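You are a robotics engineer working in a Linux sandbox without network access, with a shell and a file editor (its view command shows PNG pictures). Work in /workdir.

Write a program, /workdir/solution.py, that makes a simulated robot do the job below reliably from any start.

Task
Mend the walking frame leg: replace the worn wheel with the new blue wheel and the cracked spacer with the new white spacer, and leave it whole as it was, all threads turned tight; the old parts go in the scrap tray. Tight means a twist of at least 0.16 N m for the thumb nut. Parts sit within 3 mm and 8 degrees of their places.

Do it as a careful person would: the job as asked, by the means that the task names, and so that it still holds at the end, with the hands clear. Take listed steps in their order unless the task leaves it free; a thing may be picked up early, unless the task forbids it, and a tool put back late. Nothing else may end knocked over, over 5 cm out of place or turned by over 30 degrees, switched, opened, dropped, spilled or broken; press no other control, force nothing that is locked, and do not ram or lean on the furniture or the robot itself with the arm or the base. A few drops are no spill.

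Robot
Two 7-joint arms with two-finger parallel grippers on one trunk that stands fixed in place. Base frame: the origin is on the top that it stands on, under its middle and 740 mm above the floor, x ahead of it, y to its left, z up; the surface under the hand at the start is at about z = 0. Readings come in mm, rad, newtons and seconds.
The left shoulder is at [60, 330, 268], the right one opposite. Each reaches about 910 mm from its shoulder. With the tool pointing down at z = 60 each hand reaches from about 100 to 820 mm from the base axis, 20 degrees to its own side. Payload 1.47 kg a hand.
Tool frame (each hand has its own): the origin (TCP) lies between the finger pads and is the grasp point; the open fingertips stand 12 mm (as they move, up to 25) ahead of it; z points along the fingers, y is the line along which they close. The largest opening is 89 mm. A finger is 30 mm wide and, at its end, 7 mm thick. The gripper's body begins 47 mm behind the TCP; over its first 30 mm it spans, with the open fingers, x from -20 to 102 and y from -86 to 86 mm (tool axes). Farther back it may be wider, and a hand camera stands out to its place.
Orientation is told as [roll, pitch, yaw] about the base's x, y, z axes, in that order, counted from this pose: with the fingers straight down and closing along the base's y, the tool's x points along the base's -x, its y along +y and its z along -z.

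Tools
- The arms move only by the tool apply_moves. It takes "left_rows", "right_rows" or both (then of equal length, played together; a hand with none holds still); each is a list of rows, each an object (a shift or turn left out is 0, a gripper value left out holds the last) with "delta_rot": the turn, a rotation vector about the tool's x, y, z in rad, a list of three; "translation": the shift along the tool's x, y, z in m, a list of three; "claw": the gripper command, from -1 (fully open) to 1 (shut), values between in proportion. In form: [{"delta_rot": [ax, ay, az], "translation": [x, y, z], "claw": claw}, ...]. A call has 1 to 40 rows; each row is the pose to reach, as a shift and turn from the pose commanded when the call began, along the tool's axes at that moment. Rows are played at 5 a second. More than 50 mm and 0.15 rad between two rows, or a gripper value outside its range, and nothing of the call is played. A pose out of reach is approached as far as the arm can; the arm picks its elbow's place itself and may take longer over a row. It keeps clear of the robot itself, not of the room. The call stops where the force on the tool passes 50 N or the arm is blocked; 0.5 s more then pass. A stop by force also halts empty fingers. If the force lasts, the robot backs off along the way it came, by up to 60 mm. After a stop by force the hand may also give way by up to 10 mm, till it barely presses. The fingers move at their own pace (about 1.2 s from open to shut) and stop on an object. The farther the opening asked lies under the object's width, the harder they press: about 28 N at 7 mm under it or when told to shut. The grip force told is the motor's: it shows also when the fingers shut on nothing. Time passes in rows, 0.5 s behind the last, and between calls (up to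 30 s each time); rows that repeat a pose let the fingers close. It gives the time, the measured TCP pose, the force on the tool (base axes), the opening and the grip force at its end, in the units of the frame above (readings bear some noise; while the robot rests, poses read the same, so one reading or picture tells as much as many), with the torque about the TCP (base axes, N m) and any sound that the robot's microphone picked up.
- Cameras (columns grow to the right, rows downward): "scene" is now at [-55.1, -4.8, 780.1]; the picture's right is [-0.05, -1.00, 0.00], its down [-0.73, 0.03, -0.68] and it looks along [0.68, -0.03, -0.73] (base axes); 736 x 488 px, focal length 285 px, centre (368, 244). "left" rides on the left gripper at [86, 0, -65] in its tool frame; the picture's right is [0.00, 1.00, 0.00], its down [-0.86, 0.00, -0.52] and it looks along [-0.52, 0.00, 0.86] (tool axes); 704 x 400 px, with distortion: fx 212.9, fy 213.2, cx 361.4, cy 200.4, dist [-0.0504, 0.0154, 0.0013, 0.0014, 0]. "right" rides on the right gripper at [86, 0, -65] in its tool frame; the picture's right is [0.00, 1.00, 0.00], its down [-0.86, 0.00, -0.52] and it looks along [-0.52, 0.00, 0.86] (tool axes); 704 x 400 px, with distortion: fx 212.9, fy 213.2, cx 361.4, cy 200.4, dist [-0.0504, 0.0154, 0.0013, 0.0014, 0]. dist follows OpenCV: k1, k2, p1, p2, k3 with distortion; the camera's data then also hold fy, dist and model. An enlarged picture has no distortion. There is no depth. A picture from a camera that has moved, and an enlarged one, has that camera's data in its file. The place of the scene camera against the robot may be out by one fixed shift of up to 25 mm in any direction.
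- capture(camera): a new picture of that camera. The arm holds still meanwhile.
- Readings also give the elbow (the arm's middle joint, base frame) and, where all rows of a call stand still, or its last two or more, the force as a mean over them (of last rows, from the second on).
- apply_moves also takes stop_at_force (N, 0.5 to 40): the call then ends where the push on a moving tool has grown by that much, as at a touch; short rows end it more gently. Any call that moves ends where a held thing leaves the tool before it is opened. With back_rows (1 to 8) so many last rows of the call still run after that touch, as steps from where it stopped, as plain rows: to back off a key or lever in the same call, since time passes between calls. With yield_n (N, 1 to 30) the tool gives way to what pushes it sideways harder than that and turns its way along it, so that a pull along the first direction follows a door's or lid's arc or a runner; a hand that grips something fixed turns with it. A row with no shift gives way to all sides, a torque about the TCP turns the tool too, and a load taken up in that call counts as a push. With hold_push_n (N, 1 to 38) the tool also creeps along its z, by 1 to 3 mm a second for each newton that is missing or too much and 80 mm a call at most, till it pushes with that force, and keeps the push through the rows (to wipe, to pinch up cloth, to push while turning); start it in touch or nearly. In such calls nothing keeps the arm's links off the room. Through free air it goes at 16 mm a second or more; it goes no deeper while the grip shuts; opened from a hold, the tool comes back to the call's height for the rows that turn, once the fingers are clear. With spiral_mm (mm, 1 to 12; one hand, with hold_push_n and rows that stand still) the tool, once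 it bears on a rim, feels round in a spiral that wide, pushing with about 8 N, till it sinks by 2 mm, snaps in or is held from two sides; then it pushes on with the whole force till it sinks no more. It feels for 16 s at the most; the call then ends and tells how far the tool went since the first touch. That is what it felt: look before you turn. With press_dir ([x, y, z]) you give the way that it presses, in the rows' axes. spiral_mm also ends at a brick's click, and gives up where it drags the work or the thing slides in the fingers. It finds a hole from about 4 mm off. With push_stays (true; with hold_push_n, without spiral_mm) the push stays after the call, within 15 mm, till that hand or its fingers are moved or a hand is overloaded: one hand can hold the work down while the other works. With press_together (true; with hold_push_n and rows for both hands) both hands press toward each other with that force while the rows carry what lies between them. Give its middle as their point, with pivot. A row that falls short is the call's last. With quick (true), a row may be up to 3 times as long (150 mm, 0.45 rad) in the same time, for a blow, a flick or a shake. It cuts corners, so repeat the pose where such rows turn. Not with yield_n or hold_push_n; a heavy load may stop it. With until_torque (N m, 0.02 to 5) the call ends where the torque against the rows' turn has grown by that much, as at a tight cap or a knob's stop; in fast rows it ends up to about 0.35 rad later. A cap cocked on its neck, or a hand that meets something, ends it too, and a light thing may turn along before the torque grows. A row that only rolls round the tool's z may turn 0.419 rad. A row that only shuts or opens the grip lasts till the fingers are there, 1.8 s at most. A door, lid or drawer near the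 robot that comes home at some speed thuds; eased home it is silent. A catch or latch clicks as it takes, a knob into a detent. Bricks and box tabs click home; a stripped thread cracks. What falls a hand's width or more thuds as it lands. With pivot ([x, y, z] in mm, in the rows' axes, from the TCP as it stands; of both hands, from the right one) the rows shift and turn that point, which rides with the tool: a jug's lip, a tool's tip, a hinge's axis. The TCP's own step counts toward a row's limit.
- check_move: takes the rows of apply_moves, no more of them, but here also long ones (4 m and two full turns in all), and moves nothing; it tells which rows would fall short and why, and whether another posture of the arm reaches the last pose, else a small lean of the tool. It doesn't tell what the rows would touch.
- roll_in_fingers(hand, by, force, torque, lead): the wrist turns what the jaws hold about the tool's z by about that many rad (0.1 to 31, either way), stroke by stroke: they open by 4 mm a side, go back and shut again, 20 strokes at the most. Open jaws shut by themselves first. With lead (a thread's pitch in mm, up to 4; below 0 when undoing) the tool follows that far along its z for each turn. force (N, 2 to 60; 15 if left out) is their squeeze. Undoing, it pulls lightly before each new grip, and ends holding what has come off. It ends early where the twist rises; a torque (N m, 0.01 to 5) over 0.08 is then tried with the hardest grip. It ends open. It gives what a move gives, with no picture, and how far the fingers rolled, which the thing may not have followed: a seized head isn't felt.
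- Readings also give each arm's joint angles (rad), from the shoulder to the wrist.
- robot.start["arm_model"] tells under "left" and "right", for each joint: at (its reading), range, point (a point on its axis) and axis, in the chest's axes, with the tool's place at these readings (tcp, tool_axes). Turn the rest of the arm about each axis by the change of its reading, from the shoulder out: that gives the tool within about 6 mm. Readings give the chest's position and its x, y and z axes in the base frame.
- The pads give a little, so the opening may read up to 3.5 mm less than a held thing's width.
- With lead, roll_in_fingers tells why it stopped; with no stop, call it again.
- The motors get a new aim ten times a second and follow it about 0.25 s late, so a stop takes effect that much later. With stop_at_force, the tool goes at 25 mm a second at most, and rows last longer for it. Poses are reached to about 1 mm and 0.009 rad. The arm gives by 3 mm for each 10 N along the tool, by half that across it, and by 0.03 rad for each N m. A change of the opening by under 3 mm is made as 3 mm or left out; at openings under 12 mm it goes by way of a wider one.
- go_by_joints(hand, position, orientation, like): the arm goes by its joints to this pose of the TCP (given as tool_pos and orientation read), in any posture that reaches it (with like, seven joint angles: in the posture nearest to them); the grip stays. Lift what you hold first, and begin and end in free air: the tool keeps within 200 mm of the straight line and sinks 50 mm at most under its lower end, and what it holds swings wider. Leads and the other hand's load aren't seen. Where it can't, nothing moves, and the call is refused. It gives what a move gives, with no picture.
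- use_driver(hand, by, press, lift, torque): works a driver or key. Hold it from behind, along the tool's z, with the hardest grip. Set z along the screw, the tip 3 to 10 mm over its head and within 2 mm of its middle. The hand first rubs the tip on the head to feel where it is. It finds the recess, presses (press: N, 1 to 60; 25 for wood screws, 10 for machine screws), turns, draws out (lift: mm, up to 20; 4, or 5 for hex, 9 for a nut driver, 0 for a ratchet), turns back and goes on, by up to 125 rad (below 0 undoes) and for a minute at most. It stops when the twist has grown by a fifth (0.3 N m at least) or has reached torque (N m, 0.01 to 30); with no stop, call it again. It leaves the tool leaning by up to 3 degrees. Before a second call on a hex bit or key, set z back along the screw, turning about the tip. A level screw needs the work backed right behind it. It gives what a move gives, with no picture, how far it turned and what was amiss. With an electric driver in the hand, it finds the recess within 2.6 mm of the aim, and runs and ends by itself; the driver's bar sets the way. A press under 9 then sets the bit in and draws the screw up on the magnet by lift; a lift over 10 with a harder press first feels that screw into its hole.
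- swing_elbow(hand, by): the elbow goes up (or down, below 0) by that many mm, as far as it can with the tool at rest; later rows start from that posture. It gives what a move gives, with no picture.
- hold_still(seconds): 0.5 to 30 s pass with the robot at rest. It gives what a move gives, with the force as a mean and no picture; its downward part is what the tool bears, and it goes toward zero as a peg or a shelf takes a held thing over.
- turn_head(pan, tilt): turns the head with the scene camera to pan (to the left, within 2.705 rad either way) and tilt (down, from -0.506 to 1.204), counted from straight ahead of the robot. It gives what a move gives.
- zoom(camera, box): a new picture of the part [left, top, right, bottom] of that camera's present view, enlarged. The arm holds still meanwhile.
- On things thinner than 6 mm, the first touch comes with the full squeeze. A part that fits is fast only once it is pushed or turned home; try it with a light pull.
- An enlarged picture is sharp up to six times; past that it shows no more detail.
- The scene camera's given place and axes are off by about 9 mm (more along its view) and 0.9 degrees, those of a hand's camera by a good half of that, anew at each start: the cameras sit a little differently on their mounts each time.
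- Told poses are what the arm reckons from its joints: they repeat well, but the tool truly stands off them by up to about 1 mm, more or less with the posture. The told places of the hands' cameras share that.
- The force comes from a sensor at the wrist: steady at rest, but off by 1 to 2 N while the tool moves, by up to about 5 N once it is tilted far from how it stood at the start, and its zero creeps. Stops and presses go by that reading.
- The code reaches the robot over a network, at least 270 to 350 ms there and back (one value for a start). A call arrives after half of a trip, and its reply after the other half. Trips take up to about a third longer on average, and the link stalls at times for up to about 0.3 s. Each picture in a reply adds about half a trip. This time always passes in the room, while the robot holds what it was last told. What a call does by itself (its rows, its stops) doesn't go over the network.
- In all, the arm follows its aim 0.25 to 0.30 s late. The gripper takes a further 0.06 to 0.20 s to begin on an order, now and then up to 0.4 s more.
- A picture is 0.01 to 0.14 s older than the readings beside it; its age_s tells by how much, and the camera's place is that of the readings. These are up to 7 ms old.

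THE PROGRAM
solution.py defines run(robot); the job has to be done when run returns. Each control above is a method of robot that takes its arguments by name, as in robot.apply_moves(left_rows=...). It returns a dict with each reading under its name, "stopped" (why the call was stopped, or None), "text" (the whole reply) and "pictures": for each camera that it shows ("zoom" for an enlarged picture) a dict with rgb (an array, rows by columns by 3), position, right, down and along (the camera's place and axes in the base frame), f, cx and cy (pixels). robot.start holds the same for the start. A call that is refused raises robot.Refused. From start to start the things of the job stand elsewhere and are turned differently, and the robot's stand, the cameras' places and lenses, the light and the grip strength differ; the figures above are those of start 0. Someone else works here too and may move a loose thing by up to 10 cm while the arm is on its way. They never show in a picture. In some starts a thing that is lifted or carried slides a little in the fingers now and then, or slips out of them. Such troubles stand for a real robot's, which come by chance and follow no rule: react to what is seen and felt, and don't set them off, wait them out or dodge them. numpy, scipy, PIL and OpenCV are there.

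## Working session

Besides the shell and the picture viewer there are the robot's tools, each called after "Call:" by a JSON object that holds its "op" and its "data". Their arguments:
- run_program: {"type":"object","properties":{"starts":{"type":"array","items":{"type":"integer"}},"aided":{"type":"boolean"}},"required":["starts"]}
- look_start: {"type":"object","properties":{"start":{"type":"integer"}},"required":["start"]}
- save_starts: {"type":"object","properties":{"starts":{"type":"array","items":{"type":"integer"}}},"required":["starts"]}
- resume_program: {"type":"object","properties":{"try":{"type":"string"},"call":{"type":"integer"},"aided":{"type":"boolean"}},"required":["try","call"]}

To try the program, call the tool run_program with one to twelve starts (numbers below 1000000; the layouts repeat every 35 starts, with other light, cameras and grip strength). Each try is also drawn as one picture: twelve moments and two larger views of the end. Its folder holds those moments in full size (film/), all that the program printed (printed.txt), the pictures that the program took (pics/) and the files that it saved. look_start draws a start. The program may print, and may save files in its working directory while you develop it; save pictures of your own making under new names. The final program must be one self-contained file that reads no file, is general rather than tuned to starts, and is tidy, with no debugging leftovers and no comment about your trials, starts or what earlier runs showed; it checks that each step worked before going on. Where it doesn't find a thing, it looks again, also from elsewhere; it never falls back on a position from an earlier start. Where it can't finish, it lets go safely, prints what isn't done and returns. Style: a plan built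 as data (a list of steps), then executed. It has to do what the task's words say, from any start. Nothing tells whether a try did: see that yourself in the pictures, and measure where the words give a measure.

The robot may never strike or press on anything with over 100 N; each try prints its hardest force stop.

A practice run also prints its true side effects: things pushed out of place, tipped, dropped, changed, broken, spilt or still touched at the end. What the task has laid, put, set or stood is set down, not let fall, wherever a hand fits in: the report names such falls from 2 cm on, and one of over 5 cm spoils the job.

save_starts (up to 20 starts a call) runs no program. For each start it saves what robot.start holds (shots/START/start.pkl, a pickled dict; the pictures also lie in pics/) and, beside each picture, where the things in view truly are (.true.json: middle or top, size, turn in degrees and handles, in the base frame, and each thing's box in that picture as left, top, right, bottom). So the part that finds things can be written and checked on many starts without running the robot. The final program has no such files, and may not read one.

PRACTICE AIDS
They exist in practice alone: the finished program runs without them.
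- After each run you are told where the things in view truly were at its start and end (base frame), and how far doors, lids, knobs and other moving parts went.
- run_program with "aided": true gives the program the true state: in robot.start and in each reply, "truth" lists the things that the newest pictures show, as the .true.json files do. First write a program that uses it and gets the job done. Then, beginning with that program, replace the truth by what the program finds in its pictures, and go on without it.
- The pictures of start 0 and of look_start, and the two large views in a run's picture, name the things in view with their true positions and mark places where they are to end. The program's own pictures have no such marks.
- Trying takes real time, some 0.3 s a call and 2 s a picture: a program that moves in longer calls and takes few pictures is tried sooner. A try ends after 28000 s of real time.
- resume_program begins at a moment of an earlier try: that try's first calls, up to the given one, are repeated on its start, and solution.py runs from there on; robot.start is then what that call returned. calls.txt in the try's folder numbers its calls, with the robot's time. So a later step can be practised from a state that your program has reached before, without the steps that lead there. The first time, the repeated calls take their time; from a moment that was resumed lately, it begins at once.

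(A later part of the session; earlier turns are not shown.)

```bash
cd /workdir && cat src/f_job.py
```

```text
# ---------------------------------------------------------------- the job

TRIES, DETOURS = 8, 2
PATIENCE = 3                # fruitless tries at one place before the part is looked for elsewhere
NUT_TWIST = 0.25            # N m, with a margin over what counts as tight
# Places to look from: the turn of the hand from straight outward, and its height over the thing.
CALIBRATION_LOOKS = ((0, 148), (1.3, 148), (1.3, 63), (0, 63), (-1.3, 63), (-1.3, 148))
CLOSE_LOOKS = ((0, 75), (1.3, 75), (-1.3, 75), (0, 190), (2.2, 190), (-2.2, 190))
HIGH_LOOKS = ((1.5, 260), (-1.5, 260))
BENCH_MIDDLE = np.array([500.0, 0.0, 0.0])
TRAY_STAYS_OUT = 25.0       # a tray that was covered goes back all but this far, for the wheel's hub to fit


class Job:
    def __init__(self, robot):
        self.robot = robot
        self.world = World()
        self.head = Camera(robot, "scene")
        self.arms = {side: Arm(robot, side) for side in REACH}
        self.active = None          # the arm that is out over the bench
        self.failed_grips = []      # poses in which the fingers did not get their part
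        self.tray_home = None       # where the tray stood and the way out from there, if it had to be drawn out

    # ---- getting about

    def call_out(self, side, toward):
        """Makes this arm the one that works, with the other one parked."""
        arm = self.arms[side]
        if self.active is not arm:
            self.park()
            self.active = arm
            arm.unfold(arm.high_over(toward))
        if not arm.calibrated:
            self.calibrate(arm)
        return arm

    def arm_for(self, point):
        """The working arm, or else the one that is nearer to the point."""
        nearer = min(REACH, key=lambda side: np.linalg.norm(point - REACH[side].shoulder))
        return self.call_out(self.active.side if self.active else nearer, point)

    def park(self):
        if arm := self.active:
            self.go_high(arm)
            arm.unfold(arm.parking)
            self.active = None

    def go_high(self, arm):
        """Gets the hand above all things, from where the arm can go on by its joints."""
        try:
            self.go(arm, arm.high_over(arm.position))
        except Trouble:
            self.check_hold(arm)
            arm.rise(330)
            if arm.position[2] < 280:
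                raise

    def travel(self, arm, goal, opening=None):
        if arm.elbow_astray:
            self.go_high(arm)
            arm.unfold(arm.high_over(arm.position))
        self.go(arm, goal, opening)

    def go(self, arm, goal, opening=None):
        gap = max(arm.gap, opening or 0)
        way = arm.reach.route(arm.pose, goal, self.world.solids(), gap, arm.load)
        stopped = arm.follow(way[1:], opening=opening)
        self.check_hold(arm)
        if stopped or np.linalg.norm(arm.position - goal[:3]) > 5:
            raise Trouble("the arm did not get through")

    @staticmethod
    def check_hold(arm):
        if arm.lost_hold:
            raise Trouble(f"the {arm.hold.part.name} slipped out of the fingers")

    # ---- looking

    def look_round(self):
        """Finds the leg, the leaflet and the tray; the hand camera's sight of the cap corrects the scene camera."""
        self.park()
        for arm in self.arms.values():
            arm.rise(PARKING[2] + 20, step=ROW_STEP)
            arm.unfold(arm.parking)
        self.robot.turn_head(pan=0.0, tilt=0.95)
        self.head.view_data, self.head.mount = self.robot.capture(camera="scene")["pictures"]["scene"], np.zeros(6)
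        scene = self.head.picture(BENCH_MIDDLE, 440)
        survey, cap = Survey(scene), self.world.parts["end cap"]
        self.world.set_axle(self.look_for_leg() if (axle := survey.axle()) is None else axle)
        survey.tell(self.world)
        ray = unit(cap.middle - scene.eye)
        self.arm_for(cap.base)
        shift = cap.middle - scene.eye
        self.head.mount[:3] = (shift - ray * (shift @ ray)) @ scene.axes
        Survey(Picture(scene.data, self.head.mount)).tell(self.world)

    def look_for_leg(self):
        """Looks for the axle with each hand's camera, from high over the bench."""
        for arm in self.arms.values():
            arm.unfold(arm.high_over(BENCH_MIDDLE) + [0, 0, 30, 2.3 * arm.reach.sign, 0])
            axle = Survey(arm.picture(BENCH_MIDDLE, 440)).axle()
            arm.unfold(arm.parking)
            if axle is not None:
                return axle
        raise Trouble("the leg is not in sight")

    def calibrate(self, arm):
        """Finds the hand camera's error from pictures of a standing part, and with it that part's place."""
        world = self.world
        known = [part for part in world.parts.values() if part.base is not None and part.upright]
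        stack = sorted((part for part in known if part.place == "axle"), key=lambda part: part.base[2])
        marks = [(part, arm.viewpoints(part.middle, CALIBRATION_LOOKS, world.solids()))
                 for part in stack[-1:] + [part for part in known if part.place in ("bench", "tray")]]
        for part, poses in sorted(marks, key=lambda mark: -len(mark[1]))[:3]:
            sightings = []
            for pose in poses:
                self.travel(arm, pose, WIDEST)
                reach = 20 if sightings else 70
                picture = arm.picture(part.middle, part.kind.radius + reach + 15)
                for _, base, _ in candidates(picture, part.kind, part.base, reach, [1])[:1]:
                    score, measured = sized_up(picture, part.kind, base, UP)
                    if score > FAIR_FIT:
                        part.base = base
                        sightings.append((picture, measured))
            if len(sightings) >= 4:
                mount, part.base, misfit = solve_mount(sightings, part)
                if misfit < 15:
                    arm.mount, arm.calibrated = mount, True
                    if part.fast:
                        world.set_axle(part.base)
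                    return
        raise Trouble(f"the {arm.side} camera could not be calibrated")

    def outlooks(self, near):
        """Brings a camera to one place after another that overlooks the point, and yields it."""
        for turn in (2.1, -2.1):
            arm = self.arm_for(near)
            self.travel(arm, arm.high_over(near) + [0, 0, -30, turn, 0], WIDEST)
            yield arm
        for point, look in zip((near, self.world.axle), HIGH_LOOKS):
            arm = self.arm_for(near)
            for pose in arm.viewpoints(point + [50, 0, 0], [look], self.world.solids()):
                self.travel(arm, pose, WIDEST)
                yield arm
        self.park()
        yield self.head

    def look_at_tray(self):
        middle = self.world.tray[0]
        corners = middle + box_corners((-150, 150), (-150, 150), TRAY_WALL)
        for camera in self.outlooks(middle):
            if camera.view.shows(corners).all():
                if tray := find_tray(camera.picture(middle, 260)):
                    self.world.tray = tray
                    return
        raise Trouble("the scrap tray is not in sight")

    def note(self, part, base, axis):
        """Takes down where a loose part was seen."""
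        part.base, part.axis = base, axis
        part.place = "perch" if part.lowest[2] > 9 else "tray" if self.world.in_tray(part.middle) else "bench"

    def sightings(self, part):
        """Looks from one place after another, and yields (score, base, axis) of where the part may be."""
        world, doubtful, told = self.world, [], []
        near = world.axle if part.lost_at is None else part.lost_at

        def best_untold():
            fresh = [fit for fit in doubtful if all(np.linalg.norm(fit[1] - base) > 20 for base in told)]
            return max(fresh, default=(0, None, None), key=lambda fit: fit[0])

        def tell(least, most):
            for _ in range(most):
                if (fit := best_untold())[0] > least:
                    told.append(fit[1])
                    yield fit
        for camera in self.outlooks(near):
            if part.lost_at is not None and world.seat_is_free(part) and self.seen_on_axle(camera, part, FAINT_FIT):
                return
            for point, reach in world.patches(part):
                if best_untold()[0] < CLEAR_FIT and camera.view.faces(point):
                    picture = camera.picture(point + UP * part.kind.height / 2, 1.3 * reach + 0.6 * part.kind.radius)
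                    for score, base, axis in find_part(picture, world, part, point, reach):
                        most = 1 if part.tries_near(base) < PATIENCE else FAINT_FIT + 0.01
                        doubtful.append((min(score, most), base, axis))
            yield from tell(FAIR_FIT, 2)
        yield from tell(FAINT_FIT, 4)

    def search(self, part):
        """Looks for the part until a close look bears a sighting out."""
        first_time, near = part.lost_at is None, part.lost_at
        for score, base, axis in self.sightings(part):
            self.note(part, base, axis)
            if first_time and score > CLEAR_FIT:
                return
            for side in sorted(REACH, key=self.side_costs().get):
                if self.arms[side].viewpoints(part.middle, CLOSE_LOOKS, self.world.solids()):
                    if self.look_closely(self.call_out(side, part.base), part, from_here=False):
                        return
                    break
            part.lose(near)

    def seen_on_axle(self, camera, part, least):
        middle = self.world.axle + UP * (part.kind.seat + AXLE_TOP + part.kind.height) / 2
        if not camera.view.faces(middle):
            return False
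        picture = camera.picture(middle, max(middle[2] - part.kind.seat, part.kind.radius) + 20)
        score, base = find_on_axle(picture, part.kind, self.world.axle)
        if score > least:
            part.place, part.base, part.axis = "axle", at_height(self.world.axle, base[2]), UP.copy()
        return score > least

    def watch(self, arm, part):
        """Finds the loose part exactly, looking on while it moves; tells whether it was seen."""
        for _ in range(5):
            before = part.middle
            floor = part.lowest[2] if part.place == "perch" else self.world.floor_under(before)
            for reach in (20, 80):
                picture = arm.picture(before, part.kind.radius + reach + 15)
                fits = find_part(picture, self.world, part, at_height(before, floor), reach)
                if fits and (fit := closer_fit(picture, self.world, part, *fits[0]))[0] > FAIR_FIT:
                    if part.lost_at is None or not is_another(picture, self.world, part, *fit):
                        break
            else:
                return False
            score, base, axis = fit
            moved = np.linalg.norm(base + axis * part.kind.height / 2 - before) > 3
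            if moved or score > part.clarity - 0.15:
                self.note(part, base, axis)
                part.clarity = score
            if not moved:
                break
        return True

    def look_closely(self, arm, part, from_here=True):
        """Watches the part, if need be from other sides; it counts as lost if it is not seen."""
        if from_here and self.watch(arm, part):
            return True
        for pose in arm.viewpoints(part.middle, CLOSE_LOOKS, self.world.solids())[:3]:
            self.travel(arm, pose, WIDEST)
            if self.watch(arm, part):
                return True
        part.lose(part.middle)
        return False

    # ---- taking

    def take(self, arm, part, pose, open_by):
        """Takes the part up; tells whether it did, and not that the part was no longer as planned."""
        planned, axis, lift = part.middle, part.axis, lift_from(self.world, part, part.base)
        opening = part.width_along(tool_axes(pose)[:, 1]) + open_by
        self.travel(arm, raised(pose, lift), opening)
        if part.place != "axle":
            over = arm.position
            if (not self.look_closely(arm, part) or np.linalg.norm(part.middle - planned) > 12
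                    or abs(part.axis @ axis) < 0.985):
                return False
            pose = pose + [*(part.middle - planned), 0, 0]
            if np.linalg.norm(arm.position - over) > 1:
                self.travel(arm, raised(pose, lift), opening)
        self.failed_grips.append(pose)
        self.grip(arm, part, pose, lift)
        self.failed_grips.pop()
        if part.fast:
            {"end cap": self.pull_off, "thumb nut": self.screw_off}[part.name](arm)
            part.fast = False
        if arm.rise(pose[2] + lift, step=5, stop_at_force=25) and not arm.lost_hold:
            part.lose(part.middle)
            raise Trouble(f"the {part.name} does not come free")
        if part.place == "axle" and part.kind.is_wheel:     # what lay under it is worth new tries
            for other in self.world.parts.values():
                del other.tried_at[:-1]
        part.place, part.lost_at, part.tried_at = "hand", None, []
        self.check_hold(arm)
        return True

    @staticmethod
    def grip(arm, part, pose, lift):
        """Sinks from lift above the pose and shuts the fingers on the part."""
        kind, part.clarity = part.kind, 0.0
        clear = raised(pose, min(2 * kind.under_middle(part.axis[2]) - kind.grip_from + 5, lift))
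        if not (arm.feel_to([raised(pose, lift), clear], 8) and arm.feel_to([pose], 3)):
            raise Trouble(f"the fingers met something over the {part.name}")
        if not arm.reply["stopped"]:
            arm.settle(pose)
        arm.open_to(0)
        if not -4 < arm.gap - part.width_along(arm.axes[:, 1]) < 2:
            if part.place == "axle":
                part.lose(part.base)
            raise Trouble(f"the fingers missed the {part.name}")
        middle, axis = (part.middle - arm.position) @ arm.axes * [1, 0, 1], part.axis @ arm.axes
        axis = unit(axis * ([0, 1, 0] if abs(axis[1]) > 0.7 else [1, 0, 1]))
        arm.hold = Hold(part, middle - axis * kind.height / 2, axis, arm.gap)

    @staticmethod
    def pull_off(arm):
        start = arm.position[2]
        if not arm.strain(1, 42, lambda: arm.heard("pop") or arm.position[2] > start + 7):
            raise Trouble("the end cap does not come off")

    @staticmethod
    def screw_off(arm):
        for _ in range(6):
            stopped = arm.do("roll_in_fingers", hand=arm.side, by=-20, lead=-THREAD_PITCH, force=30)
            if stopped and "come off" in stopped:
                return
        raise Trouble("the thumb nut does not come off")

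    def shove(self, move):
        """Sets the shut fingers down, pushes with them, and lifts them clear."""
        arm = self.call_out(move.side, move.take[:3])
        self.travel(arm, raised(move.take, HOVER), 0)
        if arm.feel_to([move.take], 4):
            eased = move.put - [*(6 * unit((move.put - move.take)[:3])), 0, 0]
            arm.follow([move.put, eased], step=4, stop_at_force=12)
        arm.rise(move.take[2] + HOVER, step=5, stop_at_force=25)

    # ---- leaving

    def let_go(self, arm, place):
        part, middle = arm.hold.part, arm.held_middle
        height = min(arm.held_base[2], AXLE_TOP - 4) if place == "axle" else self.world.floor_under(middle)
        part.place, part.axis = place, UP.copy()
        part.base = at_height(self.world.axle if place == "axle" else middle, height)
        arm.hold = None
        arm.open_to(part.kind.width + OPEN_BY)
        arm.rise(arm.position[2] + lift_from(self.world, part, part.base))

    def set_down(self, arm, put, spot, place):
        part = arm.hold.part
        axes = tool_axes(put)
        middle = axes @ (arm.hold.offset + arm.hold.axis * part.kind.height / 2)
        above = spot + UP * (part.kind.under_middle((axes @ arm.hold.axis)[2]) + HOVER)
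        self.travel(arm, np.array([*(above - middle), *put[3:]]))
        touched = arm.feel_down(HOVER - 12, 3, step=5) or arm.feel_down(22, 3)
        self.check_hold(arm)
        if not touched or arm.held_lowest > spot[2] + 14:
            raise Trouble(f"the {part.name} found no footing")
        self.let_go(arm, place)
        self.look_closely(arm, part)

    def thread_on(self, arm, put):
        hold = arm.hold
        part = hold.part

        def over_axle(z):
            return pose_for(at_height(self.world.axle, z), hold.offset, put[3], put[4])
        self.travel(arm, over_axle(AXLE_TOP + 22))
        score, offset = find_held(arm.picture(arm.held_middle, 40), arm)
        if score > FAINT_FIT:
            hold.offset = offset
        arm.settle(over_axle(AXLE_TOP + 7))
        rest = part.kind.seat + (0 if part.name == "end cap" else part.kind.rise)
        arm.feel_down(AXLE_TOP + 7 - max(rest - 2, AXLE_TOP - 14), 4, step=1.2)
        if arm.held_base[2] > AXLE_TOP - 5:
            arm.press_down(8, spiral_mm=4)
        for force in (6, 6, 8, 10, 12, 12, 12):
            if arm.held_base[2] > rest + 5:
                arm.feel_down(arm.held_base[2] - rest + 4, force, step=3)
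            self.check_hold(arm)
        if arm.held_base[2] > rest + 5:
            raise Trouble(f"the {part.name} does not go down the axle")
        arm.press_down(6)
        if part.name == "end cap":
            part.fast = arm.strain(-1, 38, lambda: arm.heard("snap"))
        self.check_hold(arm)
        self.let_go(arm, "axle")
        self.check_seat(arm, part, part.kind.seat + part.kind.rise + 5)

    def check_seat(self, arm, part, highest):
        """Looks at the part on the axle, if need be from other sides."""
        above = arm.pose
        for turn in (0, 0.6, -0.6):
            view = pose_for(self.world.axle + UP * (AXLE_TOP + 22), grip_offset(part.kind, 0), above[3] + turn, 0)
            if turn and min(arm.reach.margins(view[None], self.world.solids(), WIDEST))[0] > 0:
                self.travel(arm, view, WIDEST)
            if self.seen_on_axle(arm, part, FAINT_FIT):
                if part.base[2] > highest:
                    raise Trouble(f"the {part.name} does not sit right down")
                return
        part.lose(self.world.axle)
        raise Trouble(f"the {part.name} is not on the axle")

    # ---- the steps of the plan

    def side_costs(self):
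        return {side: 0 if self.arms[side] is self.active else 40 for side in REACH}

    def find(self, name):
        part = self.world.parts[name]
        if part.base is None:
            self.search(part)
        if part.base is None:
            raise OutOfHand(f"the {name} is nowhere to be seen")

    def bring(self, name, place):
        """Carries the part to the place, by way of the bench where it needs another hand or grip."""
        world, part = self.world, self.world.parts[name]
        for _ in range(8):
            if world.wheel_is_on and part.place == "bench" and len(part.tried_at) % (PATIENCE + 2) == PATIENCE + 1:
                part.tried_at.append(world.axle)
                raise OutOfHand(f"the wheel may be in the way of the {name}")
            if part.base is not None and part.tries_near(part.middle) % (PATIENCE + 1) == PATIENCE:
                part.lose(part.middle)
            self.find(name)
            if world.settled(part, place):
                return
            if part.place != "axle":
                part.tried_at.append(part.middle)
            if place == "tray":
                self.look_at_tray()
            if not (move := choose_move(world, part, place, self.side_costs(), self.failed_grips)):
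                raise OutOfHand(f"no hand can bring the {name} to the {place}")
            arm = self.call_out(move.side, part.base)
            if move.place == "aside":
                self.shove(move)
                part.base, part.clarity = move.spot, 0.0
                self.look_closely(arm, part, from_here=False)
            elif not self.take(arm, part, move.take, move.open_by):
                print(f"  the {name} is not as it was")
            elif move.place == "axle":
                self.thread_on(arm, move.put)
            else:
                self.set_down(arm, move.put, move.spot, move.place)
        raise Trouble(f"the {name} does not get to the {place}")

    def put_away(self, place, *names):
        """Brings the parts to the place; one that has strayed out of sight or reach may wait till later."""
        for name in names:
            try:
                self.bring(name, place)
            except OutOfHand as trouble:
                if self.world.parts[name].place == "axle":
                    raise
                print(f"  {trouble} for now")

    def take_off(self, *names):
        for name in names:
            if self.world.parts[name].place == "axle":
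                self.put_away("bench", name)

    def slide_tray(self, out_by):
        """Brings the tray so far out of its own place, with the shut fingers against its outer end wall."""
        home, out = self.tray_home
        for _ in range(4):
            self.look_at_tray()
            middle = self.world.tray[0]
            by = out_by - (middle - home) @ out
            if abs(by) < 15:
                return
            start = middle + out * (TRAY_HALF[0] - 32 * np.sign(by)) + UP * (TRAY_FLOOR + 7)
            scrap = [part for part in self.world.parts.values() if part.place == "tray"]
            moving = ["tray", *(part.name for part in scrap)]
            if not (move := choose_shove(self.world, start, out * (by + 16 * np.sign(by)), self.side_costs(), moving)):
                raise Trouble("no hand can slide the scrap tray")
            self.shove(move)
            self.world.tray = middle + out * by, self.world.tray[1]
            for part in scrap:
                part.base = part.base + out * by
        raise Trouble("the scrap tray does not slide")

    def uncover_tray(self):
        """Draws the tray out if the leaflet lies over it."""
        if self.tray_home or np.any(tray_way_out(self.world)):
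            self.look_at_tray()
            if np.any(shift := tray_way_out(self.world)):
                self.tray_home = self.tray_home or (self.world.tray[0], unit(shift))
                self.slide_tray((self.world.tray[0] + shift - self.tray_home[0]) @ self.tray_home[1])

    def return_tray(self):
        if self.tray_home:
            self.slide_tray(TRAY_STAYS_OUT)

    def hand_over_axle(self, part, opening):
        """Brings a hand over the part on the axle; gives the arm, its pose at the part, and the height above it."""
        options = {side: found[0] + cost for side, cost in self.side_costs().items()
                   if (found := station(self.world, side, part, "axle", part.base, 0.0))}
        if not options:
            raise Trouble(f"no hand reaches the {part.name}")
        arm = self.call_out(min(options, key=options.get), part.base)
        pose = station(self.world, arm.side, part, "axle", part.base, 0.0, arm.pose[3])[1]
        lift = lift_from(self.world, part, part.base)
        self.travel(arm, raised(pose, lift), opening)
        return arm, pose, lift

    def tighten_nut(self):
        nut = self.world.parts["thumb nut"]
        self.bring(nut.name, "axle")
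        arm, pose, lift = self.hand_over_axle(nut, nut.kind.width + OPEN_BY)
        self.grip(arm, nut, pose, lift)
        arm.press_down(6)
        arm.hold, nut.fast, stopped = None, True, None
        for _ in range(5):
            stopped = stopped or arm.do("roll_in_fingers", hand=arm.side, by=31, lead=THREAD_PITCH, force=30,
                                        torque=NUT_TWIST)
        arm.open_to(nut.kind.width + OPEN_BY)
        arm.rise(pose[2] + lift)
        self.check_seat(arm, nut, nut.kind.seat + 3)
        if "rose to the torque" not in (stopped or ""):
            raise Trouble("the thumb nut is not tight")

    def press_cap(self):
        """Presses on the cap's top with the shut fingers unless it has snapped home already."""
        cap = self.world.parts["end cap"]
        self.bring(cap.name, "axle")
        if not cap.fast:
            arm, pose, lift = self.hand_over_axle(cap, 0)
            arm.feel_down(lift, 4)
            cap.fast = arm.strain(-1, 38, lambda: arm.heard("snap"))
            arm.rise(pose[2] + lift)
            arm.open_to(cap.kind.width + OPEN_BY)
            self.check_seat(arm, cap, cap.kind.seat + 1.5)

    def recover(self):
        """Gets the working hand empty and into free air."""
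        arm = self.active
        if arm is None:
            return
        if arm.hold and arm.hold.part.place == "hand" and not arm.lost_hold:
            self.rise_clear(arm)
            self.put_aside(arm)
        if arm.hold and arm.hold.part.place == "hand":
            arm.hold.part.lose(arm.position)
        opening = arm.hold.part.kind.width + OPEN_BY if arm.hold else arm.gap
        arm.hold = None
        arm.open_to(max(opening, 40))
        self.rise_clear(arm)

    def rise_clear(self, arm):
        at_axle = np.linalg.norm((arm.position - self.world.axle)[:2]) < 50
        arm.rise(AXLE_TOP + 55 if at_axle else min(arm.position[2] + 30, 110), step=5)

    def put_aside(self, arm):
        """Sets down what the hand holds: on a free spot if there is a way to one, else right where it is."""
        part = arm.hold.part
        try:
            self.check_hold(arm)
            if put := best_put(self.world, arm.side, part, "bench", arm.pose[4], arm.pose[3]):
                self.set_down(arm, put[1], put[2], "bench")
        except (Trouble, self.robot.Refused) as trouble:
            print(f"  {trouble}")
        if arm.hold and not arm.lost_hold:
            arm.feel_down(arm.held_lowest + 10, 3, step=4)


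TAKE_APART = [
    ("look over the bench", Job.look_round, ()),
    ("find the blue wheel", Job.find, ("blue wheel",)),
    ("find the white spacer", Job.find, ("white spacer",)),
    ("see that the scrap tray is free", Job.uncover_tray, ()),
    ("pull off the end cap", Job.put_away, ("bench", "end cap")),
    ("unscrew the thumb nut", Job.put_away, ("bench", "thumb nut")),
    ("lift off the steel collar", Job.put_away, ("bench", "steel collar")),
    ("lift off the worn wheel", Job.put_away, ("tray", "worn wheel")),
    ("lift off the cracked spacer", Job.put_away, ("tray", "cracked spacer")),
]
PUT_TOGETHER = [
    ("gather what has strayed", Job.put_away, ("bench", "steel collar", "thumb nut", "end cap")),
    ("gather the scrap", Job.put_away, ("tray", "worn wheel", "cracked spacer")),
    ("fit the white spacer", Job.bring, ("white spacer", "axle")),
    ("fit the blue wheel", Job.bring, ("blue wheel", "axle")),
    ("refit the steel collar", Job.bring, ("steel collar", "axle")),
    ("screw the thumb nut on tight", Job.tighten_nut, ()),
    ("press the end cap on", Job.press_cap, ()),
    ("leave the worn wheel in the scrap tray", Job.bring, ("worn wheel", "tray")),
    ("leave the cracked spacer in the scrap tray", Job.bring, ("cracked spacer", "tray")),
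    ("leave the scrap tray in its place", Job.return_tray, ()),
    ("take the hands clear", Job.park, ()),
]
PLAN = TAKE_APART + PUT_TOGETHER
# For a part that can't be seen or reached once the blue wheel is on.
DETOUR = [
    ("take the blue wheel off again", Job.take_off, ("end cap", "thumb nut", "steel collar", "blue wheel")),
] + PUT_TOGETHER


def attempt(job, action, arguments=()):
    """Carries out the action; prints and gives what went wrong, if anything did."""
    try:
        action(job, *arguments)
        return None
    except (Trouble, job.robot.Refused) as trouble:
        print(f"  {trouble}")
        return trouble


def run(robot):
    job, steps, failures, detours = Job(robot), PLAN, 0, 0
    while steps and failures < TRIES:
        words, action, arguments = steps[0]
        if not (trouble := attempt(job, action, arguments)):
            print("done:", words)
            steps, failures = steps[1:], 0
            continue
        attempt(job, Job.recover)
        failures += 1
        if isinstance(trouble, OutOfHand) and job.world.parts["blue wheel"].place == "axle" and detours < DETOURS:
            steps, failures, detours = DETOUR, 0, detours + 1
    if steps:
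        attempt(job, Job.park)
        print("not done:", "; ".join(step[0] for step in steps))
```

```bash
cd /workdir && cat src/a_geometry.py
```

```text
"""Mend the walking frame leg: swap its worn wheel and cracked spacer for new ones.

Lengths are in mm, angles in rad and forces in N, all in the robot's base frame.
A hand's pose is (x, y, z, heading, tilt): the place of the TCP, the direction in which
the hand's camera stands out, and the hand's lean toward that side.  The pads stay
upright in every such pose, so each of them can take an upright round part.
"""
import itertools
from dataclasses import dataclass, field, replace

import cv2
import numpy as np
from scipy.optimize import least_squares, minimize
from scipy.spatial.transform import Rotation

UP = np.array([0.0, 0.0, 1.0])


class Trouble(Exception):
    """Something did not work out; the step may be tried again."""


class OutOfHand(Trouble):
    """A part can't be found, or can't be reached where it is."""


def unit(v):
    return v / np.maximum(np.linalg.norm(v, axis=-1, keepdims=True), 1e-9)


def dot(a, b):
    return np.sum(a * b, axis=-1)


def level(angle):
    """The level unit vector that points along this angle."""
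    return np.stack([np.cos(angle), np.sin(angle), np.zeros_like(angle, dtype=float)], axis=-1)


def square_to(direction):
    """Three unit vectors at right angles, as rows; the last one points in this direction."""
    one = unit(np.cross(direction, [0.006, 0.008, 1]))
    return np.array([one, np.cross(unit(direction), one), unit(direction)])


def wrapped(angle):
    return (angle + np.pi) % (2 * np.pi) - np.pi


def at_height(point, z):
    return np.array([point[0], point[1], z], float)


# ---------------------------------------------------------------- the things of the job

@dataclass(frozen=True)
class Kind:
    """A round part; heights count from its underside."""
    colour: str
    outline: tuple      # (radius, height) corners of its side, from the bottom up
    seat: float         # height of its underside when it sits on the axle
    rise: float         # how far above that it stays until it is screwed or pressed home
    grip_from: float    # how far down its side the fingertips may go
    axle_tilts: tuple   # leans of the hand with which it can come off or go on the axle
    rests: tuple = (1, 0)       # upward share of its axis in each way that it can rest on a level
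    bore: tuple = (4.3, 4.3)    # radius of the hole's mouth below and on top

    @property
    def height(self):
        return self.outline[-1][1]

    @property
    def radius(self):
        return max(r for r, _ in self.outline)

    @property
    def width(self):
        """Its width where the fingers take it."""
        return 2 * max(r for r, z in self.outline if z > self.grip_from + 5)

    @property
    def is_wheel(self):
        return self.radius > self.width

    def under_middle(self, upness):
        """How far it reaches below its middle when its axis has this upward share."""
        return max(upness * (self.height / 2 - z) + np.sqrt(max(1 - upness ** 2, 0)) * r
                   for r, z in ((self.width / 2, 0), *self.outline))


WHEEL_OUTLINE = ((62.5, 7), (62.5, 19), (52, 24), (47, 24), (15, 19), (15, 38))
SPACER_OUTLINE = ((12, 0), (12, 16))
WHEEL_RESTS = (1, 0.96, 0.86, -1)
SPOKES_TOP, RIM_TOP, RIM_INSIDE = 19.0, 24.5, 47.0
WHEEL_STUB = 6.5            # how far the hub stands out on a wheel's flat side
ANY_TILT = (0.0, -0.26, 0.26, -0.52, 0.52, -0.78)
PAST_THE_AXLE = (0.52,)     # an upright hand would meet the axle's tip with its palm
KINDS = {
    "end cap": Kind("red", ((9, 0), (9, 13.5), (4.9, 18)), 135, 7, 1.5, (0.0,), (1, 0, -0.7, -1), (4.3, 0)),
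    "thumb nut": Kind("black", ((15.8, 0), (15.8, 16)), 115.5, 8, 1.5, (0.0,)),
    "steel collar": Kind("steel", ((12, 0), (12, 9)), 106, 0, 1.5, (0.0,)),
    "worn wheel": Kind("grey", WHEEL_OUTLINE, 68, 0, 21, ANY_TILT, WHEEL_RESTS),
    "blue wheel": Kind("blue", WHEEL_OUTLINE, 68, 0, 21, ANY_TILT, WHEEL_RESTS),
    "cracked spacer": Kind("yellow", SPACER_OUTLINE, 52, 0, 1.5, PAST_THE_AXLE),
    "white spacer": Kind("white", SPACER_OUTLINE, 52, 0, 1.5, PAST_THE_AXLE),
}
NEW_PARTS, FASTENERS = ("blue wheel", "white spacer"), ("end cap", "thumb nut")
AXLE_TOP, AXLE_RADIUS = 145.0, 4.0
THREAD_PITCH = 1.25
TRAY_HALF, TRAY_WALL, TRAY_FLOOR = (115.0, 80.0), 26.0, 4.0
# The leaflet is a wedge: half its width, and the (depth, height) corners of its side.
LEAFLET_HALF, LEAFLET_SIDE = 210.0, ((96.5, 0.0), (-56.5, 265.0), (-96.5, 0.0))
LEAFLET_PITCHES = (0.0, -1.62, 2.09)      # its turn about its width on each side that it can rest on
# The blocks of the leg: from and to (counted from the axle), half width, height.
LEG_BLOCKS = {"plate": (-37, 197, 47, 13), "clamps": (72, 168, 37, 56), "tube": (-30, 272, 14, 49)}


@dataclass
class Part:
    name: str
    place: str                  # "axle", "bench", "tray", "hand", or "perch": on top of something else
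    base: np.ndarray = None     # the middle of its underside; None while it is not found
    axis: np.ndarray = field(default_factory=UP.copy)
    fast: bool = False          # screwed or pressed home
    lost_at: np.ndarray = None  # where to begin looking for it
    tried_at: list = field(default_factory=list)    # where hands have gone for it since it was last held
    clarity: float = 0.0        # score of the close look that told how it lies, until fingers come near it

    @property
    def kind(self):
        return KINDS[self.name]

    @property
    def middle(self):
        return self.base + self.axis * self.kind.height / 2

    @property
    def lowest(self):
        """The point under its middle that is level with its lowest edge."""
        return self.middle - UP * self.kind.under_middle(self.axis[2])

    @property
    def upright(self):
        return self.axis[2] > 0.995

    @property
    def overturned(self):
        return self.axis[2] < -0.5

    def width_along(self, direction):
        return self.kind.height if abs(self.axis @ direction) > 0.7 else self.kind.width

    def tries_near(self, point):
        return sum(np.linalg.norm((point - other)[:2]) < 25 for other in self.tried_at)

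    def lose(self, near):
        self.place, self.base, self.axis, self.clarity = "bench", None, UP.copy(), 0.0
        if self.lost_at is None and near is not None:
            self.lost_at = at_height(near, 0)


# ---------------------------------------------------------------- room: distances to solids

def block(middle, angle, half, height):
    along, across = level(angle), level(angle + np.pi / 2)

    def distance(points):
        d = points - at_height(middle, 0)
        out = np.stack([abs(d @ along) - half[0], abs(d @ across) - half[1], d[..., 2] - height], axis=-1)
        return np.linalg.norm(np.maximum(out, 0), axis=-1) + np.minimum(out.max(axis=-1), 0)
    return distance


def post(base, radius, height, axis=UP, hollow=-np.inf):
    def distance(points):
        along = (points - base) @ axis
        out = np.linalg.norm(points - base - along[..., None] * axis, axis=-1)
        side, end = np.maximum(out - radius, hollow - out), abs(along - height / 2) - height / 2
        return np.hypot(np.maximum(side, 0), np.maximum(end, 0)) + np.minimum(np.maximum(side, end), 0)
    return distance


def wedge(middle, axes):
    """The leaflet, with room to spare where it could be tipped; the axes are its depth, width and height."""
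    corners = np.array(LEAFLET_SIDE)
    edges = np.roll(corners, -1, axis=0) - corners
    spare = (-8, 10) if axes[2, 2] > 0.9 else (18, 18)      # at its foot and higher up; a toppled one is less sure

    def distance(points):
        d = (points - middle) @ axes
        to = d[..., None, ::2] - corners
        share = np.clip(dot(to, edges) / dot(edges, edges), 0, 1)
        side = np.linalg.norm(to - share[..., None] * edges, axis=-1).min(axis=-1)
        inside = (edges[:, 0] * to[..., 1] > edges[:, 1] * to[..., 0]).all(axis=-1)
        side, end = np.where(inside, -side, side), abs(d[..., 1]) - LEAFLET_HALF
        outside = np.hypot(np.maximum(side, 0), np.maximum(end, 0))
        return outside + np.minimum(np.maximum(side, end), 0) - np.interp(points[..., 2], (20, 70), spare)
    return distance


class World:
    """What is known of the bench."""

    def __init__(self):
        self.parts = {name: Part(name, "bench" if name in NEW_PARTS else "axle", fast=name in FASTENERS)
                      for name in KINDS}
        self.axle = None            # the axle's foot on the bench top
        self.leg_angle = None       # direction from the axle along the leg
        self.tray = None            # middle, angle of its long side
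        self.leaflet = None         # middle of its foot, axes
        self.bare_spots = None      # points on the bench top, and how far it is bare all round each

    def set_axle(self, point):
        self.axle = at_height(point, 0)
        for part in self.parts.values():
            if part.place == "axle":
                part.base = at_height(point, part.kind.seat)

    def solids(self):
        """(name, distance function) of all that a hand has to keep clear of."""
        found = [("axle", post(self.axle, AXLE_RADIUS + 2, AXLE_TOP))]
        for name, (start, end, half, height) in LEG_BLOCKS.items():
            found.append((name, block(self.top_of(name)[0], self.leg_angle, ((end - start) / 2, half), height)))
        if self.leaflet is not None:
            found.append(("leaflet", wedge(*self.leaflet)))
        if self.tray is not None:
            middle, angle = self.tray
            for turn in range(4):
                out, length = TRAY_HALF[turn % 2], TRAY_HALF[1 - turn % 2]
                side = angle + turn * np.pi / 2
                found.append(("tray", block(middle + level(side) * (out - 2), side, (3, length), TRAY_WALL)))
        for part in self.parts.values():
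            if part.place != "hand" and part.base is not None:
                kind = part.kind
                name = "axle" if part.place == "axle" else part.name
                found.append((name, post(part.base, kind.width / 2, kind.height, part.axis)))
                if kind.is_wheel:
                    found.append((name, post(part.base, kind.radius, SPOKES_TOP, part.axis)))
                    found.append((name, post(part.base, kind.radius, RIM_TOP, part.axis, RIM_INSIDE)))
        return found

    def top_of(self, name):
        """(middle, half length) of the top of one of the leg's blocks."""
        start, end, _, height = LEG_BLOCKS[name]
        return self.axle + level(self.leg_angle) * (start + end) / 2 + UP * height, (end - start) / 2

    def in_tray(self, points):
        return block(*self.tray, TRAY_HALF, np.inf)(points) < 0

    def settled(self, part, place):
        """Whether the part is at the place: on the axle, right down it; on the bench, ready to be taken."""
        if part.place != place:
            return False
        if place == "axle":
            return part.base[2] < part.kind.seat + part.kind.rise + 5
        return place == "tray" or part.upright and not part.tried_at and np.linalg.norm(part.base - self.axle) > 110

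    @property
    def wheel_is_on(self):
        return any(part.kind.is_wheel and part.place == "axle" for part in self.parts.values())

    def seat_is_free(self, part):
        return not any(other.place == "axle" and other.kind.seat >= part.kind.seat for other in self.parts.values())

    def floor_under(self, point):
        start, end, half, plate_top = LEG_BLOCKS["plate"]
        along, across = (point - self.axle) @ level(self.leg_angle + np.array([0, np.pi / 2])).T
        if start < along < end and abs(across) < half:
            return plate_top
        return TRAY_FLOOR if self.in_tray(point) else 0.0

    def perches(self, part):
        """(middle, reach) of the raised tops on which the part may have come to rest."""
        if part.kind.is_wheel:
            return [(self.top_of("clamps")[0], 75)]
        return [(wheel.base + wheel.axis * (WHEEL_STUB if wheel.overturned else SPOKES_TOP), wheel.kind.radius)
                for wheel in self.parts.values()
                if wheel.kind.is_wheel and wheel.place != "hand" and wheel.base is not None]

    def perch_under(self, part, point):
        """The height of the raised top that bears the part if its underside is at this point, or None."""
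        return next((top[2] for top, reach in self.perches(part)
                     if np.linalg.norm((point - top)[:2]) < reach and -15 < point[2] - top[2] < 11), None)

    def bears(self, part):
        """Whether there is something for the part to rest on where it is."""
        on_floor = -9 < part.lowest[2] - self.floor_under(part.middle) < (40 if part.kind.is_wheel else 9)
        return on_floor or self.perch_under(part, part.lowest) is not None

    def hides(self, part, bases, eye):
        """For each place of the part: whether another thing takes it up or stands between it and the eye."""
        middles = bases[:, None] + UP * part.kind.width / 2
        sights = middles + (eye - middles) * np.append(0, np.geomspace(0.04, 0.8, 14))[:, None]
        hubs = [] if part.kind.is_wheel else [post(at_height(top, 0), 18, top[2] + 30) for top, _ in self.perches(part)]
        return np.any([distance(sights).min(axis=1) < 0 for name, distance in self.solids()
                       if name not in (part.name, "tray", "plate")] + [hub(bases) < 0 for hub in hubs], axis=0)

    def patches(self, part):
        """(point, reach) of level patches that cover the bench, and what the part may have fallen on."""
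        near = self.axle if part.lost_at is None else part.lost_at
        grid = [self.axle + (x, y, 0) for x in (-240, 0, 240) for y in range(-480, 481, 240)]
        patches = [(point, 135) for point in (near, *sorted(grid, key=lambda point: np.linalg.norm(point - near)))]
        if part.lost_at is not None:
            patches[1:1] = [*self.perches(part), self.top_of("plate")]
        return patches


# ---------------------------------------------------------------- the arm's shape and reach

SHOULDER = np.array([60.0, 330.0, 268.0])
UPPER_ARM, FOREARM = (293.0, 52.5), (342.5, 77.5)       # length along the link, offset of the elbow
WRIST_BACK, WRIST_OFFSET = 247.0, 76.0
MAX_STRETCH, MAX_TWIST, MIN_BEND, MAX_SKEW, MAX_CROSSING = 640.0, 2.75, 0.35, 0.12, 0.95
TIP_DEPTH, PAD_HALF = 25.3, 15.0                        # fingertips ahead of the TCP when nearly shut
OPEN_BY = 22.0                                          # opening beyond a part's width


def tool_axes(poses):
    """The tool's x, y and z axes as columns."""
    heading, tilt = poses[..., 3], poses[..., 4, None]
    out = level(heading)
    return np.stack([out * np.cos(tilt) - UP * np.sin(tilt), level(heading - np.pi / 2),
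                     -out * np.sin(tilt) - UP * np.cos(tilt)], axis=-1)


def raised(poses, by):
    return poses + np.array([0, 0, by, 0, 0])


def downward(tilt):
    """Straight down, in the frame of a tool with this lean."""
    return np.array([np.sin(tilt), 0, np.cos(tilt)])


def grip_offset(kind, tilt):
    """Where the middle of an upright part's underside lies in the tool frame when it is held."""
    toward_low_corner = 7.0 * np.clip(tilt / 0.3, -1, 1)
    below = kind.grip_from + (PAD_HALF - abs(toward_low_corner)) * abs(np.sin(tilt))
    return np.array([toward_low_corner + below * np.sin(tilt), 0, TIP_DEPTH + below * np.cos(tilt)])


def pose_for(point, offset, heading, tilt):
    """The pose(s) in which the tool-frame offset lies at the point."""
    poses = np.zeros(np.shape(heading) + (5,))
    poses[..., 3], poses[..., 4] = heading, tilt
    poses[..., :3] = point - tool_axes(poses) @ offset
    return poses


def finger_balls(gap):
    """(x, y, z, radius) of balls that cover the fingers and the way that their tips close, in the tool frame."""
    rows = ((-5, 17, 3), (4, 19, 6), (6, 5, 8), (8, -12, 10))
    return np.array([(x, side * (gap / 2 + y), z, radius)
                     for side in (-1, 1) for x in (-9, 0, 9) for y, z, radius in rows])


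def body_balls(gap):
    knuckles = [(0, side * (gap / 2 + 21), z, 20) for side in (-1, 1) for z in (-35, -60)]
    palm = [(0, y, -67, 20) for y in (-30, 0, 30)]
    shaft = [(0, 0, -115, 48), (0, 0, -160, 46), (0, 0, -205, 46), (0, 0, -WRIST_BACK, 50)]
    camera = [(86, 0, -68, 30), (60, 0, -105, 22)]
    return np.array(knuckles + palm + shaft + camera, float)


def load_balls(kind, offset, axis):
    """Balls that cover a held part whose underside and axis are given in the tool frame."""
    if not kind.is_wheel:
        return np.array([[*(offset + axis * kind.height / 2), np.hypot(kind.radius, kind.height / 2)]])
    ring = level(np.arange(16) * np.pi / 8) @ square_to(axis) * (kind.radius - 12)
    return np.insert(offset + 12 * axis + ring, 3, 13, axis=1)


class Reach:
    """What one arm can do with its elbow up."""

    def __init__(self, sign):
        self.sign = sign
        self.shoulder = SHOULDER * [1, sign, 1]

    def outward(self, points):
        d = points[..., :2] - self.shoulder[:2]
        return np.arctan2(d[..., 1], d[..., 0])

    def crossing(self, points):
        """The angle by which the arm reaches across toward the other one."""
        return -self.sign * self.outward(points)

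    def posture(self, poses):
        """Stretch, wrist twist and wrist bend, the elbow, and balls that cover the links."""
        axes = tool_axes(poses)
        x, z = axes[..., 0], axes[..., 2]
        upper, fore = np.hypot(*UPPER_ARM), np.hypot(*FOREARM)
        flange = poses[:, :3] - WRIST_BACK * z
        along = unit(flange - self.shoulder)
        for _ in range(6):
            offset = unit(along - dot(along, z)[:, None] * z)
            wrist = flange - WRIST_OFFSET * offset
            span = wrist - self.shoulder
            stretch, flat = np.linalg.norm(span, axis=-1), unit(span * [1, 1, 0])
            lean = np.arctan2(dot(span, flat), span[:, 2])

            def corner(near, far):
                return np.arccos(np.clip((near ** 2 + stretch ** 2 - far ** 2) / (2 * near * stretch), -1, 1))

            def leaning(angle):
                return flat * np.sin(angle)[:, None] + UP * np.cos(angle)[:, None]
            along = leaning(lean + corner(fore, upper) + np.arctan2(*FOREARM[::-1]))
        elbow = self.shoulder + upper * leaning(lean - corner(upper, fore))
        upward = leaning(lean - corner(upper, fore) - np.arctan2(*UPPER_ARM[::-1]))
        roll = np.maximum(self.crossing(poses) - 0.3, 0)[:, None]      # the elbow rolls outward to clear the trunk
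        left = np.cross(UP, flat) - self.sign * roll * UP
        rolled = elbow + 70 * self.sign * roll * np.cross(UP, flat) - 20 * roll * UP
        middles = ([wrist - along * back for back in (0, 70, 140, 210)]
                   + [rolled + 40 * left, rolled - 15 * left, rolled - 70 * left + 20 * along]
                   + [self.shoulder + upward * out for out in (130, 190, 250)])
        radii = np.array([62, 55, 52, 55, 55, 55, 55, 62, 60, 58])
        twist = np.arctan2(-dot(np.cross(offset, x), z), dot(offset, x))
        bend = np.arccos(np.clip(dot(along, z), -1, 1))
        return stretch, twist, bend, elbow, np.stack(middles, axis=1), radii

    def margins(self, poses, solids, gap, load=None, touching=()):
        """For each pose: how far it is from the arm's limits and from the nearest solid.

        Both are in mm and below 0 where the pose won't do.  Fingers and load may meet
        the solids named in touching, and the rest of the hand may come closer to them.
        """
        stretch, twist, bend, _, links, link_radii = self.posture(poses)
        turn = poses[:, 3] - self.outward(poses)
        turned = np.maximum(abs(twist), abs(turn) - 0.3)
        skew = np.maximum(-poses[:, 4] - 0.45, 0) * abs(np.sin(turn))       # this makes the elbow drift
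        out = np.linalg.norm(poses[:, :2] - self.shoulder[:2], axis=-1)
        limits = np.min([MAX_STRETCH - stretch, 100 * (MAX_TWIST - turned), 100 * (bend - MIN_BEND),
                         400 * (MAX_SKEW - skew), 150 * (MAX_CROSSING - self.crossing(poses)), out - 230], axis=0)
        room = np.full(len(poses), 60.0)
        good = limits > -60
        tips = finger_balls(gap) if load is None else np.vstack([finger_balls(gap), load])
        balls = np.vstack([tips, body_balls(gap)])
        points = poses[good, None, :3] + np.einsum("nij,kj->nki", tool_axes(poses[good]), balls[:, :3])
        points = np.concatenate([points, links[good]], axis=1)
        radii = np.concatenate([balls[:, 3], link_radii])
        radii[:len(tips)] += 2
        radii[len(tips):] += 5
        least = (points[:, len(tips):, 2] - radii[len(tips):]).min(axis=1) * 4
        for name, distance in solids:
            first, worth = (len(tips), 3) if name in touching else (0, 1)
            least = np.minimum(least, worth * (distance(points[:, first:]) - radii[first:]).min(axis=1))
        room[good] = np.minimum(least, 60)
        return limits, room

    def best_heading(self, point, offset, tilt, lift, solids, gap, load=None, touching=(), near=None, only=None,
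                     least_room=0):
        """(cost, pose) of the best way to bring the offset straight down to the point, or None."""
        turns = np.linspace(-2.8, 2.8, 29) if only is None else wrapped(only - self.outward(point) + np.array([0.0]))
        headings = self.outward(point) + turns
        poses = pose_for(point, offset, headings, tilt)
        column = np.concatenate([raised(poses, lift * share) for share in (0, 0.5, 1)])
        limits, rooms = (m.reshape(3, -1) for m in self.margins(column, solids, gap, load, touching))
        limits, room = limits.min(axis=0), rooms.min(axis=0)
        cost = np.maximum(0, 45 - limits) + 1.5 * np.maximum(0, 25 - room)
        cost += 3 * abs(headings - (self.outward(point) if near is None else near))
        cost += 10 * np.maximum(0, -room)
        cost[(limits < 0) | (room < least_room) | (rooms[-1] < -2)] = np.inf
        best = np.argmin(cost)
        return (cost[best], poses[best]) if np.isfinite(cost[best]) else None

    def route(self, start, goal, solids, gap, load=None, touching=()):
        """Way points from start to goal through free air: the lowest roomy way that is found."""
        ends = self.margins(np.array([start, goal]), solids, gap, load, touching)
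        low = min(start[2], goal[2])
        ways = [[start, goal]]
        for z in low + np.array([0, 30, 60, 100, 140, 180, 230, 280, 330]):
            ways.append([start, raised(start, max(0, z - start[2])), raised(goal, max(0, z - goal[2])), goal])
        chance = np.random.default_rng(0)
        inward = -np.append(level(self.outward((start + goal) / 2)), [0, 0])
        for size in np.linspace(0.3, 1.3, 250):
            middle = [start + share * (goal - start) + size * inward * chance.uniform(0, 150)
                      + size * chance.uniform([-90, -90, 0, -0.8, 0], [90, 90, 220, 0.8, 0])
                      for share in np.sort(chance.choice([0, 0, 0.5, 1, 1], 2))]
            ways.append([start, *middle, goal])
        for want, tried in ((20, ways[:10]), (10, ways), (0, ways)):
            least_limit = min(want / 2, ends[0].min() - (1 if ends[0].min() > 0 else 20))
            least_room = min(want, ends[1].min() - 1)
            for way in tried:
                limits, room = self.margins(between(way, 12, 0.1), solids, gap, load, touching)
                if limits.min() >= least_limit and room.min() >= least_room:
                    return way
        raise Trouble("no free way for the arm")


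def between(way, step, turn):
    """Poses along the way points, at most step and turn apart."""
    poses = []
    for a, b in zip(way, way[1:]):
        count = int(np.ceil(max(np.linalg.norm((b - a)[:3]) / step, np.linalg.norm((b - a)[3:]) / turn, 0.1)))
        poses.extend(a + (b - a) * (i + 1) / count for i in range(count))
    return np.array(poses)
```

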